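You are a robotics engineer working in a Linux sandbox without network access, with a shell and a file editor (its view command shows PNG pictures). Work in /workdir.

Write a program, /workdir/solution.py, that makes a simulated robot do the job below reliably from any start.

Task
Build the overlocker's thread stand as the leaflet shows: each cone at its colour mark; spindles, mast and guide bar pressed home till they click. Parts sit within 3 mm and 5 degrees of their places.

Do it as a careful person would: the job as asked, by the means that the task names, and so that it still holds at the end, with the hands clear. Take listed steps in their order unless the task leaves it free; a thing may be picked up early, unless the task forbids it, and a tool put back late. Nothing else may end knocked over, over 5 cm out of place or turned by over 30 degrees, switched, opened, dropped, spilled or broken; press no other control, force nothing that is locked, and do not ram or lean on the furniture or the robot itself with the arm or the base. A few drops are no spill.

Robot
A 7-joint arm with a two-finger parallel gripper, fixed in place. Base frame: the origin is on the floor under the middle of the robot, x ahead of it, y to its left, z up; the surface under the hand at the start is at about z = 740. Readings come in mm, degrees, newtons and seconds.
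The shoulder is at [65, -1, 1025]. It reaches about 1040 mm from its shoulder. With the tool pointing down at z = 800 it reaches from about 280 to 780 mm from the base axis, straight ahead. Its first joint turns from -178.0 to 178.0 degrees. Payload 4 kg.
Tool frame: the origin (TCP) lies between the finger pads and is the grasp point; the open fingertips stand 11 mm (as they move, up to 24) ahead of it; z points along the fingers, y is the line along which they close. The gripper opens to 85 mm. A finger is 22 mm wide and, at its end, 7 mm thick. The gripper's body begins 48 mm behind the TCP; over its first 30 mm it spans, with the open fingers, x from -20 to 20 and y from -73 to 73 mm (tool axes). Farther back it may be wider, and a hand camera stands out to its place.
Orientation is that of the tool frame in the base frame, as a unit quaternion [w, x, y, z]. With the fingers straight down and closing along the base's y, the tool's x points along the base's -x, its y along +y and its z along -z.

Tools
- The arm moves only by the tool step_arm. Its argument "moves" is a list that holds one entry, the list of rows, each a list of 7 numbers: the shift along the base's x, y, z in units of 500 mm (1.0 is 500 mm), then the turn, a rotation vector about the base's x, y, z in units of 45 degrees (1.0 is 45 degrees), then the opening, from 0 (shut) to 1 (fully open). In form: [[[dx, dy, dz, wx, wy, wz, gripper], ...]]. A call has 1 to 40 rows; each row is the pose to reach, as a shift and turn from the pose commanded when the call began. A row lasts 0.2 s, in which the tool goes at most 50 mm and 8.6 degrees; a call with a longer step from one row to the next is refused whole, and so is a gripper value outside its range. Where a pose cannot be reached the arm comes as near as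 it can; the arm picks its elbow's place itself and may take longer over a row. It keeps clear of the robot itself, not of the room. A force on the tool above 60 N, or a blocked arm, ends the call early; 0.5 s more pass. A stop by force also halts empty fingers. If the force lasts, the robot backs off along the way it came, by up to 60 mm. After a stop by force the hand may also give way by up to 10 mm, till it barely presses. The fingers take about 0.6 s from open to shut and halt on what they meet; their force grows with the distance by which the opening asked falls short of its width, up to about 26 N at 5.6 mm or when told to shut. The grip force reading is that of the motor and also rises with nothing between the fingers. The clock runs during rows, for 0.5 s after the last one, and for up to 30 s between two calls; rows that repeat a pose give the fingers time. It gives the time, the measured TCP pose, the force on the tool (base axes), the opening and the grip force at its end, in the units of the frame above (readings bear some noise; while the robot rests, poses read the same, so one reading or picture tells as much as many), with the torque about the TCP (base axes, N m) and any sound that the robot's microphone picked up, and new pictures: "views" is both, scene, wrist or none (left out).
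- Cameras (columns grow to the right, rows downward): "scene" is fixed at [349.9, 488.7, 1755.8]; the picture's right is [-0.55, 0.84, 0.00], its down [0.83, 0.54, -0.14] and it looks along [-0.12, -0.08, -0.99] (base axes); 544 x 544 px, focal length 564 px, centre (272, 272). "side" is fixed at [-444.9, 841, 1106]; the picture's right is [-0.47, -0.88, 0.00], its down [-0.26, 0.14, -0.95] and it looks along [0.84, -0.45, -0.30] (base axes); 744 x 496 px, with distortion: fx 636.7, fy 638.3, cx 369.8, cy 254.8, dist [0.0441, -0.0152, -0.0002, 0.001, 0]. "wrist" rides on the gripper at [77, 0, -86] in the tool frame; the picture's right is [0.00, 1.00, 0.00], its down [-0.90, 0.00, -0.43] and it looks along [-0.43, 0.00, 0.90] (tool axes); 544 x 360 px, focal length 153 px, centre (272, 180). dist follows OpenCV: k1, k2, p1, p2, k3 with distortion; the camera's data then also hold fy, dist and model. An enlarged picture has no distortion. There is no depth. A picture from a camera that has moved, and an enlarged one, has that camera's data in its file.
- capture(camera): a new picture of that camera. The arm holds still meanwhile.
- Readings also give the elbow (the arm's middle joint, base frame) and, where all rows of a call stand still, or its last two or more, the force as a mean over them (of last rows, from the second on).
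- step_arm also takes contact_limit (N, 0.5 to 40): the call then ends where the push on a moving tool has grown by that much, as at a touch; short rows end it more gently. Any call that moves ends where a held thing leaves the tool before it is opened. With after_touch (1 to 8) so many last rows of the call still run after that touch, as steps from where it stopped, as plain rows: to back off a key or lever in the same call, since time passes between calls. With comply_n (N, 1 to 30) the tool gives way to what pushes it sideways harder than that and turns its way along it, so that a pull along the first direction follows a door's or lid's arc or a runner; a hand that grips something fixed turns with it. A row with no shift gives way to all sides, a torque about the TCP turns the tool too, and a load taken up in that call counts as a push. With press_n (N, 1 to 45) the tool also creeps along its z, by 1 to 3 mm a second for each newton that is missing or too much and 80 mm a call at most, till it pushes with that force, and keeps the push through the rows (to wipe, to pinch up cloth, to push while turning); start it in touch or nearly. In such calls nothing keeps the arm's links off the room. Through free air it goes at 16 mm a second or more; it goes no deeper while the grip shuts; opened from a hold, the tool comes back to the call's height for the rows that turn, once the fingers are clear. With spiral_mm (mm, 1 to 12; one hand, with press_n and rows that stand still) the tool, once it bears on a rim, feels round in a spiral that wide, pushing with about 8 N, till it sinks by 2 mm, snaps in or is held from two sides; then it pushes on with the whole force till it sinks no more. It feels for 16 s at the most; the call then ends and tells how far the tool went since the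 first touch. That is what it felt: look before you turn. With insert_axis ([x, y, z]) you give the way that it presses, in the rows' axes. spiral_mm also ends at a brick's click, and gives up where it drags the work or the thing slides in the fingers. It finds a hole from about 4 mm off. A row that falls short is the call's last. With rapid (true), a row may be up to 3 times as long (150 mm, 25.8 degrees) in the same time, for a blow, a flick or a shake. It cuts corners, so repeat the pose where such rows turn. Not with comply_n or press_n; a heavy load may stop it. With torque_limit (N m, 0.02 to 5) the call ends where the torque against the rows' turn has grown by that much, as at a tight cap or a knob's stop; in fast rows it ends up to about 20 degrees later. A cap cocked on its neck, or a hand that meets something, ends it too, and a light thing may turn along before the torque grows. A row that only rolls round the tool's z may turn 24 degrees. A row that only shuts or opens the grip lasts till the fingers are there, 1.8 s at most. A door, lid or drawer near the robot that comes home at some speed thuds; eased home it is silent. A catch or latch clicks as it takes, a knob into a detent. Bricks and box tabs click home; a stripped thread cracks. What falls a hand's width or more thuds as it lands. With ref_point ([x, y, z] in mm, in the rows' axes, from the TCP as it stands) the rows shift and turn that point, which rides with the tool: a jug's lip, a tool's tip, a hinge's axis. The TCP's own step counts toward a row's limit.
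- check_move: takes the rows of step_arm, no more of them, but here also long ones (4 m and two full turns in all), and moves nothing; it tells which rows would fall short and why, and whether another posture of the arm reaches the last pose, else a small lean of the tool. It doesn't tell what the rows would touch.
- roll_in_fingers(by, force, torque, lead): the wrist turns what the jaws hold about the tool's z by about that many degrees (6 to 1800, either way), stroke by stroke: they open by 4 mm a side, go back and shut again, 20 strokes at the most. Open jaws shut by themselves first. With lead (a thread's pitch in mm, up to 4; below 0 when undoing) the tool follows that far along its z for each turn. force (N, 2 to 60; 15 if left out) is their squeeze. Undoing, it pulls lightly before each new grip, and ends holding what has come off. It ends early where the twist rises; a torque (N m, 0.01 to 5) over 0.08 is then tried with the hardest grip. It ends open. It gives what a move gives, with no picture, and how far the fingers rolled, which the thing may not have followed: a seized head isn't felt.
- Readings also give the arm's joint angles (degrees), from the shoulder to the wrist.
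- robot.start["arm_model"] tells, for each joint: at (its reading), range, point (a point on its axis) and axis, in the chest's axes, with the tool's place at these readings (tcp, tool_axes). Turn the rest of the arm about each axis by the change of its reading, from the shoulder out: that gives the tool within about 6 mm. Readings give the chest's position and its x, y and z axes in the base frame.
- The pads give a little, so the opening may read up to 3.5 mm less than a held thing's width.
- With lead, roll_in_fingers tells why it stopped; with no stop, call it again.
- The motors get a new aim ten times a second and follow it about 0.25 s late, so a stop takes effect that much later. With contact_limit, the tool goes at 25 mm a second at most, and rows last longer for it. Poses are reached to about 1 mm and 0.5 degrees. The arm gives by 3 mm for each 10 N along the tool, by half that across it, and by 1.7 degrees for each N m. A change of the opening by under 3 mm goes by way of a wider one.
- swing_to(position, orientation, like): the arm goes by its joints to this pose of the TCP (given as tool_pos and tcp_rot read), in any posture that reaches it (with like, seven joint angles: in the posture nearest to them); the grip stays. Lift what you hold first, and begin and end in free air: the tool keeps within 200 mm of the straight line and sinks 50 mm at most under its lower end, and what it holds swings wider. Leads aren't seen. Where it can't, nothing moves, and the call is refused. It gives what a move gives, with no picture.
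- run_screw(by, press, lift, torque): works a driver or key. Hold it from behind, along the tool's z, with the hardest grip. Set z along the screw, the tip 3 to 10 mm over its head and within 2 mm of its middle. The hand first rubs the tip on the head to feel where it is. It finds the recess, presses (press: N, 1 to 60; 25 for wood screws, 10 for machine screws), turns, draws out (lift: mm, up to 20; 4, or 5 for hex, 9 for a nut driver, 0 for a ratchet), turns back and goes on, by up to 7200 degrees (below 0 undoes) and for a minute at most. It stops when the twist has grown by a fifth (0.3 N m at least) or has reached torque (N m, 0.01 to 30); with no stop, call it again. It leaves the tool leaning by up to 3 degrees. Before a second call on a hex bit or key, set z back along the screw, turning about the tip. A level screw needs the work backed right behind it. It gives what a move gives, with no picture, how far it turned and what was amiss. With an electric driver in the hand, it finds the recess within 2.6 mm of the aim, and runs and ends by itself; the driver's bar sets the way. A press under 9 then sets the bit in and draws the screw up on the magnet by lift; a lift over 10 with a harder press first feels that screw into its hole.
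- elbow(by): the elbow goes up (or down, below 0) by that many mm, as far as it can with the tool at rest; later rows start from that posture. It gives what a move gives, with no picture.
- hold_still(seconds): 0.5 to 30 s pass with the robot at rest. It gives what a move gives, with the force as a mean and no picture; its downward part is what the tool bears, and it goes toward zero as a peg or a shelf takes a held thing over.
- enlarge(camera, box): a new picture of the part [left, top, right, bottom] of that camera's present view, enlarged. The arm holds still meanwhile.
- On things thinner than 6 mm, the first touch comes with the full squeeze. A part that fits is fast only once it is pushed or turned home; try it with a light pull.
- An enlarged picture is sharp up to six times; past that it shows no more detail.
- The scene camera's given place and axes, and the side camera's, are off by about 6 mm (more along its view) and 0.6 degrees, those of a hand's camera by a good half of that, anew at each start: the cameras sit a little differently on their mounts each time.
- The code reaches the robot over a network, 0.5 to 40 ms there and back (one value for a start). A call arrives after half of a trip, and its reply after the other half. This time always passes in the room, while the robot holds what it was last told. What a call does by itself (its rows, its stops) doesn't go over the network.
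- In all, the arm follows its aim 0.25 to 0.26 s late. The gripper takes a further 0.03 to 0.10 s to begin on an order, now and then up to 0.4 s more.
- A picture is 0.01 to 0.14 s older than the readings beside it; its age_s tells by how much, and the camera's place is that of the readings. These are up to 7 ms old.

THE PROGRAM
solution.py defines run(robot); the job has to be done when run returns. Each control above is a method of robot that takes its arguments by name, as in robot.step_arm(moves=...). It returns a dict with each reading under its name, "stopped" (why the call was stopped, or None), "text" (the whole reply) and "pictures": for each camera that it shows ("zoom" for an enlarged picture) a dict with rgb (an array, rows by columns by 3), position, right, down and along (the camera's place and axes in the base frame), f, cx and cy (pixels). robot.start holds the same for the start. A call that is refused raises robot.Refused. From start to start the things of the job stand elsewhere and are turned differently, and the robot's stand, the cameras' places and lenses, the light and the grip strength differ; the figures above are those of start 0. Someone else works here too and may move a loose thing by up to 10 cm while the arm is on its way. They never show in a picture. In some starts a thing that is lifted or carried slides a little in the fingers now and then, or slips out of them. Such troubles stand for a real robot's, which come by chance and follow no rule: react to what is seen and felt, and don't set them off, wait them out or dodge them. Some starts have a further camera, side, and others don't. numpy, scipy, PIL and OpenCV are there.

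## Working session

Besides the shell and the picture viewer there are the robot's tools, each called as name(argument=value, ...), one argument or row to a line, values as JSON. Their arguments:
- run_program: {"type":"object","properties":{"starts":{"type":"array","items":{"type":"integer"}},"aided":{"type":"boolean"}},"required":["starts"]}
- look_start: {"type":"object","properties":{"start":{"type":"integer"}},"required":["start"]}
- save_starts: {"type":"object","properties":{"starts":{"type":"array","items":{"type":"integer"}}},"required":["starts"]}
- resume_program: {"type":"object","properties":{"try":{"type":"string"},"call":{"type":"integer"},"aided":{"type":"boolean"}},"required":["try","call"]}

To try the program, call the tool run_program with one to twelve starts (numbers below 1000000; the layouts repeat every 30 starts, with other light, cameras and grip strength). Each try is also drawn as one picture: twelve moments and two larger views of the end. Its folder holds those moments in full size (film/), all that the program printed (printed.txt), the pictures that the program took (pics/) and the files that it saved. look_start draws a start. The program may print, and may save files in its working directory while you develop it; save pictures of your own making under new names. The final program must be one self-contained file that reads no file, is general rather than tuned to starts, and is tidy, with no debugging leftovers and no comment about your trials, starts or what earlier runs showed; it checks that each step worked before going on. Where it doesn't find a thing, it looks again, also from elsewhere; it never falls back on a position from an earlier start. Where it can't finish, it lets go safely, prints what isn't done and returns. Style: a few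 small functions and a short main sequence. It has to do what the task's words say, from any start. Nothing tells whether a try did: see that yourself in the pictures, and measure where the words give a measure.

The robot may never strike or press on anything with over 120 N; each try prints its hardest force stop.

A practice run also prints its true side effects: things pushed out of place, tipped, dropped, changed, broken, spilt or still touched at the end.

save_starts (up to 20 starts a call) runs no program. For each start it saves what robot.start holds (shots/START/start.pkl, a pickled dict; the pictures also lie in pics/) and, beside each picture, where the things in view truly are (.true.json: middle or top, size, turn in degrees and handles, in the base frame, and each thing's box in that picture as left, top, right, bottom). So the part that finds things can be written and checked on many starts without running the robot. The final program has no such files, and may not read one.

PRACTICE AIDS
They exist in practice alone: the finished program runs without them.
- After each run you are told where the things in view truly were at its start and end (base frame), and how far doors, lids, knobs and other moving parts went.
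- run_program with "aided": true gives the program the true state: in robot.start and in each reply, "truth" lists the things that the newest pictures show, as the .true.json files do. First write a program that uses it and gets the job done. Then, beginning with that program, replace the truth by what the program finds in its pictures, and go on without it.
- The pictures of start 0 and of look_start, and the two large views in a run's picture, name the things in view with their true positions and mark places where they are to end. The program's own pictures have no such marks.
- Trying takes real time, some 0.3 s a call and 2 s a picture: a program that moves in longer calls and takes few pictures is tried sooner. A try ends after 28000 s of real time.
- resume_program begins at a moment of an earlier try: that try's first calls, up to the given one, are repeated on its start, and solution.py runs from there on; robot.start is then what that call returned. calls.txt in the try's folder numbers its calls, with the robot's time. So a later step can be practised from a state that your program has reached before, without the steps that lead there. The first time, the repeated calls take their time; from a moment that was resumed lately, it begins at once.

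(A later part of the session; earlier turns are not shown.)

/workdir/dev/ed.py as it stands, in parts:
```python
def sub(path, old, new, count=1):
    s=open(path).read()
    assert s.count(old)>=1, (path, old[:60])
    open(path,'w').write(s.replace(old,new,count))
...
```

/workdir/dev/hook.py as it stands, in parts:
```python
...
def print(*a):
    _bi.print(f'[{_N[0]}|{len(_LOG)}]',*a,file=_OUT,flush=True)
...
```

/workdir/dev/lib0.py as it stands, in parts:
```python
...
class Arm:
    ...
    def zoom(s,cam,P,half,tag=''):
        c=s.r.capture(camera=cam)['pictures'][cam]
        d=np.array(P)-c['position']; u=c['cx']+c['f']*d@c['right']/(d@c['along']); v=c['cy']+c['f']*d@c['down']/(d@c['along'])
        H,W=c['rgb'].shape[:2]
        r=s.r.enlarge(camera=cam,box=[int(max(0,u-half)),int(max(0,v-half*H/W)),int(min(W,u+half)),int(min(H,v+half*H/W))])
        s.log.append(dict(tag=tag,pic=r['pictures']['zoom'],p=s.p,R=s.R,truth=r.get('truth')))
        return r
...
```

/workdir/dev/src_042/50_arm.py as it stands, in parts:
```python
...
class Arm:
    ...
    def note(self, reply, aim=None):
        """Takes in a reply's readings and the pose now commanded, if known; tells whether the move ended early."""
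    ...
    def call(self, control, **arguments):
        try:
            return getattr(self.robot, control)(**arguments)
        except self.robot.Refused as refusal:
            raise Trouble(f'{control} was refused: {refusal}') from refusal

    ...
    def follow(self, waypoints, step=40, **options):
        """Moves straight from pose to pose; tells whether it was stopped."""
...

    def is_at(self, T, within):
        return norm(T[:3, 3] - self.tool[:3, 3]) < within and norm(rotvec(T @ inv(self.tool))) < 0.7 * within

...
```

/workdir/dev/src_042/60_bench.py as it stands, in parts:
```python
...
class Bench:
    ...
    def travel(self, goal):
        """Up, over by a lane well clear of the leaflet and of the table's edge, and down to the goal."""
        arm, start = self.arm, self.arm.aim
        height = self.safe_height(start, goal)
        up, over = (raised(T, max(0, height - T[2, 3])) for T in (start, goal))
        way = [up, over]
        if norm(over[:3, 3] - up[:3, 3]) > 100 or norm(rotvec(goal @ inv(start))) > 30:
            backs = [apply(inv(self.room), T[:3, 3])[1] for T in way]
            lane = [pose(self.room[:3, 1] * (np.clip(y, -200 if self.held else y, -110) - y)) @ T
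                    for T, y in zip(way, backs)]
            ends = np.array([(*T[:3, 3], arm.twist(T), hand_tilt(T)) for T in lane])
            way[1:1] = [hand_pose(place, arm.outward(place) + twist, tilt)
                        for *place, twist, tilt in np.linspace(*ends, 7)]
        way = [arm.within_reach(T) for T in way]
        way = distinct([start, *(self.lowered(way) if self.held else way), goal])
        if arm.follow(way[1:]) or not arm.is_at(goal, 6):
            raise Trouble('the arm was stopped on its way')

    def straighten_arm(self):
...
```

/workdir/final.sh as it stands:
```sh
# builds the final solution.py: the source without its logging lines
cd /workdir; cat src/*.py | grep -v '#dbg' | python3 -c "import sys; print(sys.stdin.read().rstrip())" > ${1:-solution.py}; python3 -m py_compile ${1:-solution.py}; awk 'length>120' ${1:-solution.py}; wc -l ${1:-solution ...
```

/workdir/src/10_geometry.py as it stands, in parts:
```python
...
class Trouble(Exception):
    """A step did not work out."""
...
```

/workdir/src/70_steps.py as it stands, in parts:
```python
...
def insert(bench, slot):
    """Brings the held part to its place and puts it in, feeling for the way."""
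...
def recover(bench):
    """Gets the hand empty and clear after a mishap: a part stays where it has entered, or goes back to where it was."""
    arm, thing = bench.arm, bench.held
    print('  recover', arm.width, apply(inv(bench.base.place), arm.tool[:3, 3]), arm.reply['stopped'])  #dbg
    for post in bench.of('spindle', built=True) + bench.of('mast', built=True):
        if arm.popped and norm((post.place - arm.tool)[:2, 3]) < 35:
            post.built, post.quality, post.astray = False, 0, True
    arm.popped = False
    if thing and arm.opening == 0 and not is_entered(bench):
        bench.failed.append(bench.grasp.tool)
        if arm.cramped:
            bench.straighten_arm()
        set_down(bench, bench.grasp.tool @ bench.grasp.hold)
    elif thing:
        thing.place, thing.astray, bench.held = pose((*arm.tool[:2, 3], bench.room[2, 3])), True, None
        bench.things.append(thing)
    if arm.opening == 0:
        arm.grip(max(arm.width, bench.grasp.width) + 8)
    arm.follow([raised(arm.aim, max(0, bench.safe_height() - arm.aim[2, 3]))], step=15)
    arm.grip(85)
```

```bash
cd /workdir; tail -24 runs/042_start24/calls.txt | tr '\n' ';'; ls runs/042_start24/pics | tail -4; ls runs/042_start24/film
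```

```text
61 102.5 s step_arm;62 103.4 s step_arm;63 104.3 s step_arm;64 105.2 s step_arm;65 106.3 s step_arm;66 107.8 s step_arm;67 111.8 s step_arm;68 112.8 s step_arm;69 114.3 s step_arm;70 117.2 s step_arm;71 118.1 s step_arm;72 119.0 s step_arm;73 120.0 s step_arm;74 120.9 s step_arm;75 121.8 s step_arm;76 122.7 s step_arm;77 123.6 s step_arm;78 124.6 s step_arm;79 125.5 s step_arm;80 126.4 s step_arm;81 127.3 s step_arm;82 128.2 s step_arm;83 129.2 s step_arm;84 130.1 s step_arm;068_zoom.json
068_zoom.png
070_zoom.json
070_zoom.png
00_0s.png
01_10s.png
02_18s.png
03_30s.png
04_46s.png
05_62s.png
06_69s.png
07_81s.png
08_96s.png
09_112s.png
10_118s.png
11_130s.png
```

View /workdir/runs/042_start24/film.png

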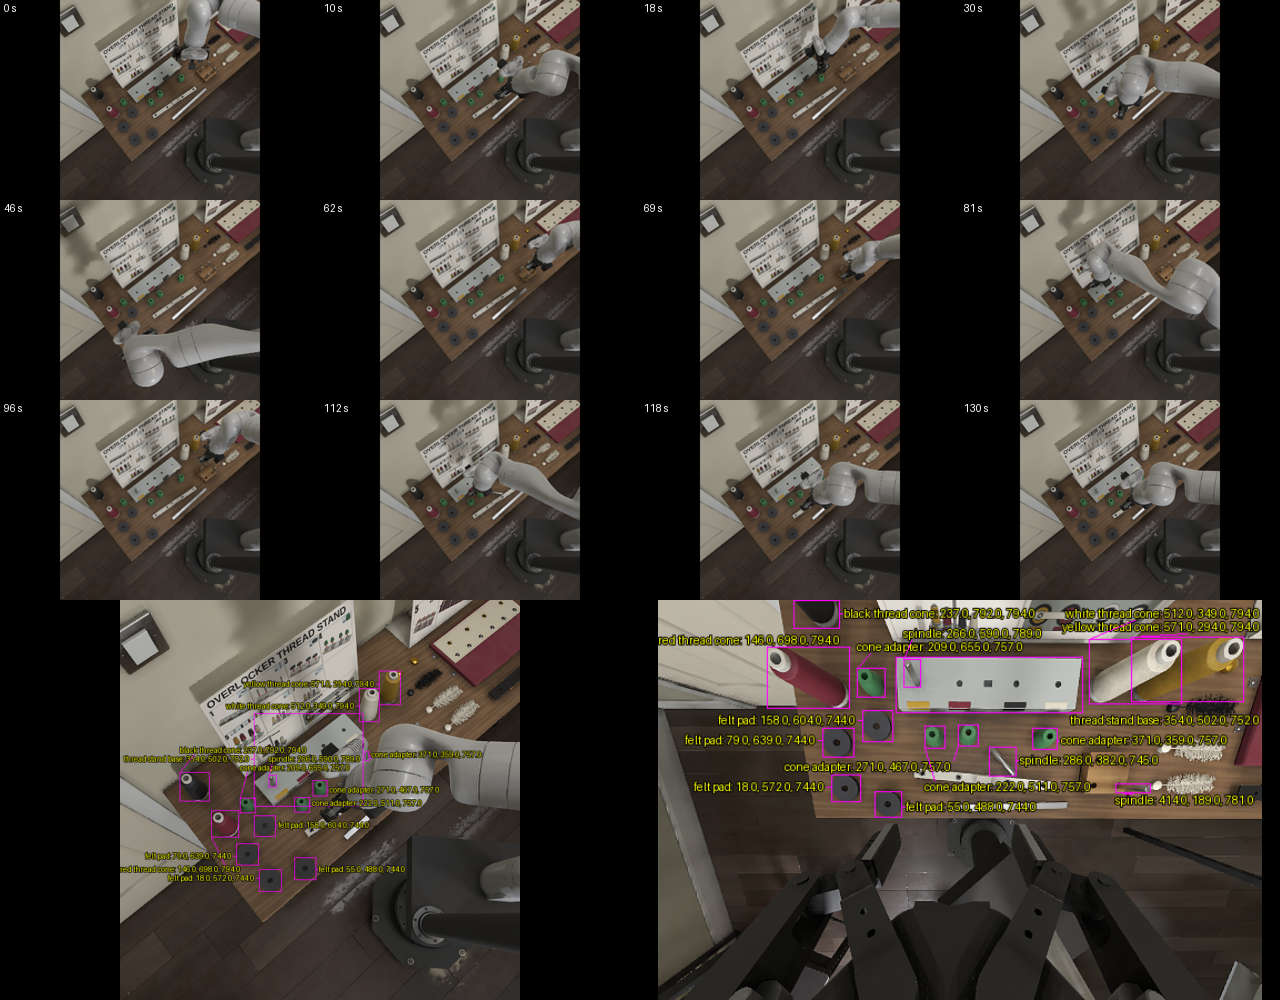

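```bash
cd /workdir; cp solution.py /tmp/final_042.py; cat > solution.py <<'EOF'
def run(robot):
    print(robot.start['stopped'], '|', robot.start['text'][:700])
    print(robot.step_arm(moves=[[[0,0,0,0,0,0,0.05]]*3],views='none')['tool_pos'])
EOF
grep -h -B2 'fingers are empty' runs/039_start22/out.txt runs/041_start22/out.txt runs/037_start11/out.txt | cut -c1-220;  grep -h -A1 'fingers are empty' runs/0[23]*/out.txt | grep recover | sed 's/.*\] //' | sort | uniq -c | sort -rn | head | cut -c1-250
```

```text
[215|48]   gripped 53.9 [ 0.  -0.3  2.5] 43.2 [95.5, 51.0, 6.1, 84.7, -10.1, 30.0, 7.9]
[217|48]      !! step_arm stopped in row 19: the held thing left the tool; the commanded pose is now the measured one
[217|48] TROUBLE the fingers are empty
--
[71|18]   gripped 10.0 [ 0.8 -0.5  0.4] 44.3 [40.5, 34.8, 13.4, 112.7, -25.0, 19.7, 24.1]
[73|18]      !! step_arm heard: thud / stopped in row 16: the held thing left the tool; the commanded pose is now the measured one
[73|18] TROUBLE the fingers are empty
--
[665|147]   gripped 32.0 [ 0.4 -0.4  0.5] 24.3 [78.9, 37.7, 6.7, 114.5, 2.0, 19.7, -31.3]
[666|147]      !! step_arm stopped in row 5: the held thing left the tool; the commanded pose is now the measured one
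[666|147] TROUBLE the fingers are empty
     64 emulated
     23 None
      4 stopped in row 5: the held thing left the tool; the commanded pose is now the measured one
      2 stopped in row 19: the held thing left the tool; the commanded pose is now the measured one
      2 stopped in row 15: the held thing left the tool; the commanded pose is now the measured one
      1 stopped in row 7: the held thing left the tool; the commanded pose is now the measured one
      1 stopped in row 6: the held thing left the tool; the commanded pose is now the measured one
      1 stopped in row 2: the held thing left the tool; the commanded pose is now the measured one
      1 stopped in row 1: the held thing left the tool; the commanded pose is now the measured one
      1 stopped in row 14: the held thing left the tool; the commanded pose is now the measured one
```

resume_program(
  try="042_start24",
  call=67,
  aided=true,
)

```text
start 24: the program ran to its end; ended at 113 s after 1 calls; force stops 0; side effects: none; picture: runs/043_start24/film.png
truly, at the start (base frame, mm): thread stand base middle [354.0, 502.0, 752.0], turned -45.0 degrees; felt pad middle [18.0, 572.0, 744.0], turned -127.0 degrees; cone adapter middle [209.0, 655.0, 757.0], turned -99.0 degrees; yellow thread cone middle [571.0, 294.0, 794.0], turned -34.0 degrees; felt pad middle [55.0, 488.0, 744.0], turned 119.0 degrees; cone adapter middle [271.0, 467.0, 757.0], turned 134.0 degrees; red thread cone middle [146.0, 698.0, 794.0], turned 148.0 degrees; felt pad middle [79.0, 639.0, 744.0], turned 153.0 degrees; cone adapter middle [222.0, 511.0, 757.0], turned 159.0 degrees; black thread cone middle [237.0, 792.0, 794.0], turned 116.0 degrees; felt pad middle [158.0, 604.0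, 744.0], turned 130.0 degrees; cone adapter middle [371.0, 359.0, 757.0], turned 147.0 degrees; white thread cone middle [512.0, 349.0, 794.0], turned 146.0 degrees; spindle middle [380.0, 223.0, 781.0], turned 135.0 degrees; spindle middle [414.0, 257.0, 781.0], turned 135.0 degrees; spindle middle [414.0, 189.0, 781.0], turned 135.0 degrees
truly, at the end (base frame, mm): thread stand base middle [354.0, 502.0, 752.0], turned -45.0 degrees; felt pad middle [18.0, 572.0, 744.0], turned -127.0 degrees; cone adapter middle [209.0, 655.0, 757.0], turned -99.0 degrees; yellow thread cone middle [571.0, 294.0, 794.0], turned -34.0 degrees; felt pad middle [55.0, 488.0, 744.0], turned 119.0 degrees; cone adapter middle [271.0, 467.0, 757.0], turned 134.0 degrees; red thread cone middle [146.0, 698.0, 794.0], turned 148.0 degrees; felt pad middle [79.0, 639.0, 744.0], turned 153.0 degrees; cone adapter middle [222.0, 511.0, 757.0], turned 159.0 degrees; black thread cone middle [237.0, 792.0, 794.0], turned 116.0 degrees; felt pad middle [158.0, 604.0, 744.0], turned 130.0 degrees; cone adapter middle [371.0, 359.0, 757.0], turned 147.0 degrees; white thread cone middle [512.0, 349.0, 794.0], turned 146.0 degrees; spindle middle [266.0, 590.0, 789.0], turned 145.0 degrees; spindle middle [286.0, 382.0, 745.0], turned 179.0 degrees; spindle middle [414.0, 189.0, 781.0], turned 135.0 degrees
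stopped in row 17: the held thing left the tool; the commanded pose is now the measured one | clock: 111.8
tool_pos: [246.2, 470.2, 891.6]
tcp_rot: [-0.039, 0.923, 0.372, 0.087]
wrist_force: [1.1, 0.9, 5.4]
moment: [-0.12, 0.23, -0.02]
grip_width: 0.2
grasp_force: 21.1
joint angles: [89.1, 30.7, 26.6, 100.0, -13.9, 42.5, -13.5]
elbow: [68.3, 216.9, 1384.3]
joints allow a turn about the tool's z of: [200.0, -250.0]
chest position: [-0.1, -0.3, 1024.9]
chest axes: [[1.0, 0.0, 0.0], [0.0, 1.0, 0.0003], [0.0, -0.0003, 1.0]]
stopped in row 17: the held thing left the tool; the commanded pose is now the measured one
[244.5, 466.5, 885.5]
```

```bash
cd /workdir; python3 - <<'EOF'
import sys; sys.path.insert(0,'dev')
from ed import *
sub('src/60_bench.py','''        if arm.follow(way[1:]) or not arm.is_at(goal, 6):
            raise Trouble('the arm was stopped on its way')
''','''        stopped = arm.follow(way[1:])
        if stopped or not arm.is_at(goal, 6):
            arm.come_to_rest()
            if stopped or arm.follow([goal]) or not arm.is_at(goal, 6):
                raise Trouble('the arm was stopped on its way')
''')
sub('src/50_arm.py','''    def is_at(self, T, within):''','''    def come_to_rest(self):
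        """Reads the commanded pose anew, since the reading at a sudden stop is taken while the arm still swings."""
        self.note(self.call('hold_still', seconds=0.5))

    def is_at(self, T, within):''')
sub('src/70_steps.py','''    arm.popped = False
''','''    arm.popped = False
    arm.come_to_rest()
''')
EOF
sh final.sh; sed -n '/^def recover/,/^# ---/p' solution.py; cat > dev/ends.py <<'EOF'
import sys,cv2,numpy as np
ims=[]
for r in sys.argv[1:]:
    im=cv2.imread(f'/workdir/runs/{r}/film.png');import glob
    z=sorted(glob.glob(f'/workdir/runs/{r}/pics/*zoom.png'),key=lambda p:int(p.split('/')[-1].split('_')[0]))[-1]
    a=cv2.resize(im[600:1011,658:1262],(500,340));b=cv2.resize(cv2.imread(z),(500,331))[90:240];t=np.vstack([a,b]);cv2.putText(t,r,(5,330),0,0.7,(0,255,0),2);ims.append(t)
while len(ims)%3: ims.append(0*ims[0])
cv2.imwrite('/workdir/pics/ends.png',np.vstack([np.hstack(ims[i:i+3]) for i in range(0,len(ims),3)]))
EOF
python3 dev/ends.py 042_start25 042_start26 042_start27 042_start28 042_start29
```

```text
1770 solution.py
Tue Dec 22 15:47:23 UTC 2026
def recover(bench):
    """Gets the hand empty and clear after a mishap: a part stays where it has entered, or goes back to where it was."""
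    arm, thing = bench.arm, bench.held
    for post in bench.of('spindle', built=True) + bench.of('mast', built=True):
        if arm.popped and norm((post.place - arm.tool)[:2, 3]) < 35:
            post.built, post.quality, post.astray = False, 0, True
    arm.popped = False
    arm.come_to_rest()
    if thing and arm.opening == 0 and not is_entered(bench):
        bench.failed.append(bench.grasp.tool)
        if arm.cramped:
            bench.straighten_arm()
        set_down(bench, bench.grasp.tool @ bench.grasp.hold)
    elif thing:
        thing.place, thing.astray, bench.held = pose((*arm.tool[:2, 3], bench.room[2, 3])), True, None
        bench.things.append(thing)
    if arm.opening == 0:
        arm.grip(max(arm.width, bench.grasp.width) + 8)
    arm.follow([raised(arm.aim, max(0, bench.safe_height() - arm.aim[2, 3]))], step=15)
    arm.grip(85)


# ---------------------------------------------------------------- the job
```

View /workdir/pics/ends.png

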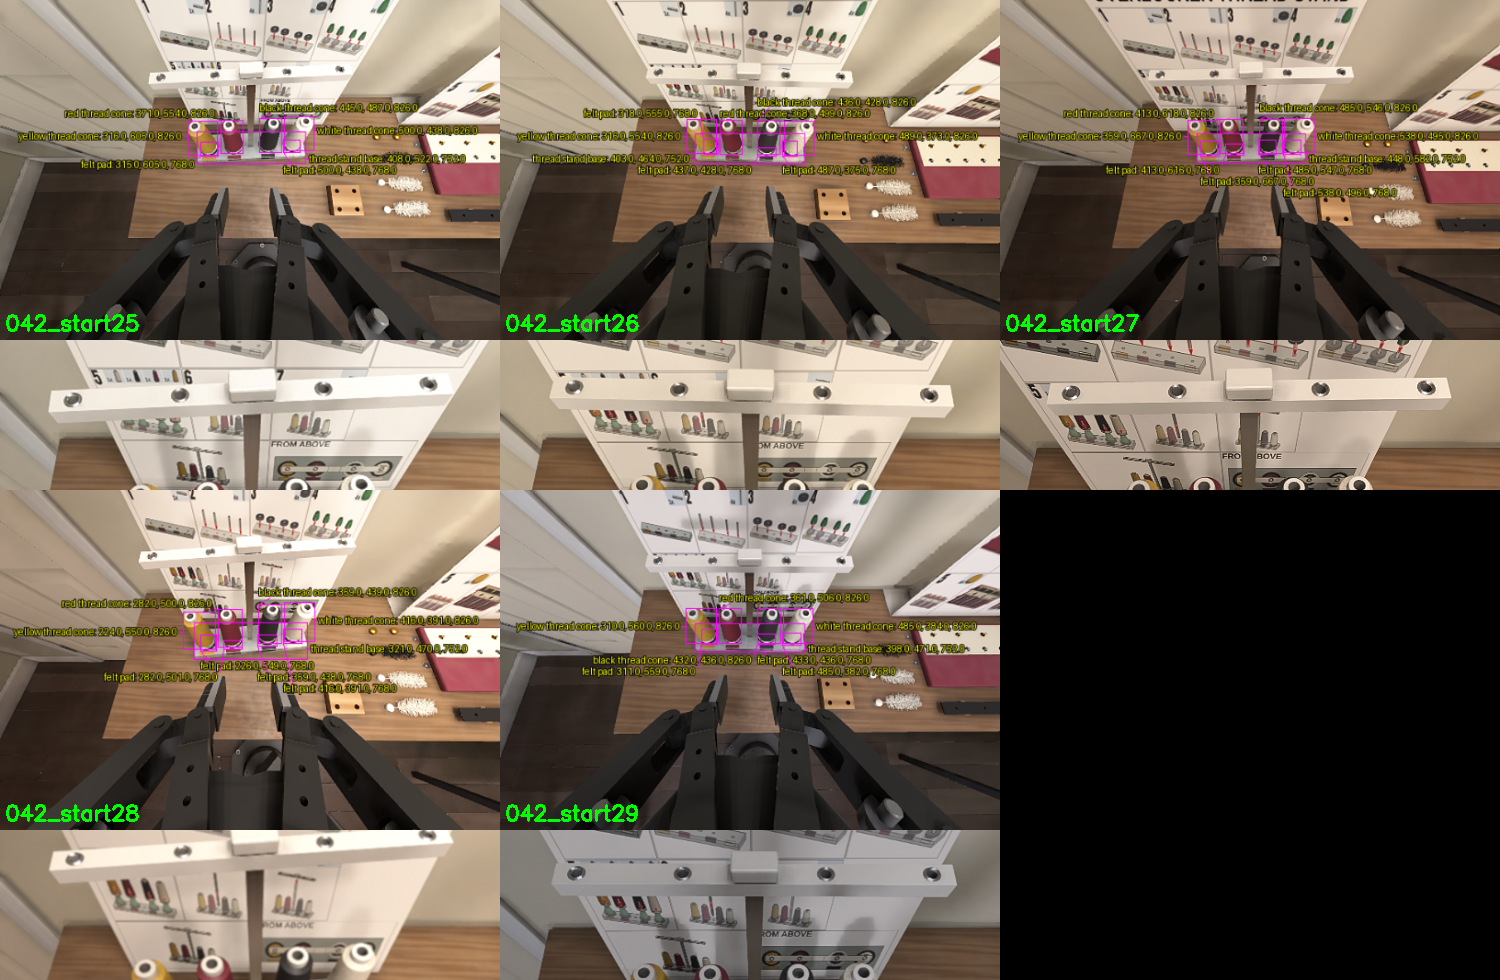

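```bash
cd /workdir; cat > solution.py <<'EOF'
def run(robot):
    r=robot.hold_still(seconds=0.5);print({k:v for k,v in r.items() if k not in('text','truth','pictures')})
EOF
```

```text
(no output)
```

resume_program(
  try="042_start24",
  call=67,
  aided=true,
)

```text
start 24: the program ran to its end; ended at 113 s after 1 calls; force stops 0; side effects: ts pin1 is still touched; picture: runs/044_start24/film.png
truly, at the start (base frame, mm): thread stand base middle [354.0, 502.0, 752.0], turned -45.0 degrees; felt pad middle [18.0, 572.0, 744.0], turned -127.0 degrees; cone adapter middle [209.0, 655.0, 757.0], turned -99.0 degrees; yellow thread cone middle [571.0, 294.0, 794.0], turned -34.0 degrees; felt pad middle [55.0, 488.0, 744.0], turned 119.0 degrees; cone adapter middle [271.0, 467.0, 757.0], turned 134.0 degrees; red thread cone middle [146.0, 698.0, 794.0], turned 148.0 degrees; felt pad middle [79.0, 639.0, 744.0], turned 153.0 degrees; cone adapter middle [222.0, 511.0, 757.0], turned 159.0 degrees; black thread cone middle [237.0, 792.0, 794.0], turned 116.0 degrees; felt pad middle [158.0, 604.0, 744.0], turned 130.0 degrees; cone adapter middle [371.0, 359.0, 757.0], turned 147.0 degrees; white thread cone middle [512.0, 349.0, 794.0], turned 146.0 degrees; spindle middle [380.0, 223.0, 781.0], turned 135.0 degrees; spindle middle [414.0, 257.0, 781.0], turned 135.0 degrees; spindle middle [414.0, 189.0, 781.0], turned 135.0 degrees
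truly, at the end (base frame, mm): thread stand base middle [354.0, 502.0, 752.0], turned -45.0 degrees; felt pad middle [18.0, 572.0, 744.0], turned -127.0 degrees; cone adapter middle [209.0, 655.0, 757.0], turned -99.0 degrees; yellow thread cone middle [571.0, 294.0, 794.0], turned -34.0 degrees; felt pad middle [55.0, 488.0, 744.0], turned 119.0 degrees; cone adapter middle [271.0, 467.0, 757.0], turned 134.0 degrees; red thread cone middle [146.0, 698.0, 794.0], turned 148.0 degrees; felt pad middle [79.0, 639.0, 744.0], turned 153.0 degrees; cone adapter middle [222.0, 511.0, 757.0], turned 159.0 degrees; black thread cone middle [237.0, 792.0, 794.0], turned 116.0 degrees; felt pad middle [158.0, 604.0, 744.0], turned 130.0 degrees; cone adapter middle [371.0, 359.0, 757.0], turned 147.0 degrees; white thread cone middle [512.0, 349.0, 794.0], turned 146.0 degrees; spindle middle [266.0, 590.0, 789.0], turned 145.0 degrees; spindle middle [247.0, 470.0, 916.0], turned 143.0 degrees; spindle middle [414.0, 189.0, 781.0], turned 135.0 degrees
{'stopped': None, 'clock': 113.1, 'tool_pos': [244.8, 467.5, 943.5], 'tcp_rot': [-0.035, 0.923, 0.375, 0.082], 'wrist_force': [-0.1, 0.5, 1.1], 'mean force': [-0.14, -0.14, -0.09], 'moment': [-0.01, 0.01, 0.0], 'grip_width': 10.2, 'grasp_force': 25.9, 'joint angles': [90.2, 26.7, 28.1, 95.3, -11.1, 51.6, -15.3], 'elbow': [65.4, 192.0, 1398.2], 'chest position': [-0.1, -0.0, 1024.9], 'chest axes': [[1.0, 0.0, 0.0], [0.0, 1.0, 0.0], [0.0, 0.0, 1.0]]}
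```

```bash
cd /workdir; sh final.sh
```

```text
1770 solution.py
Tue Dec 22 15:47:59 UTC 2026
```

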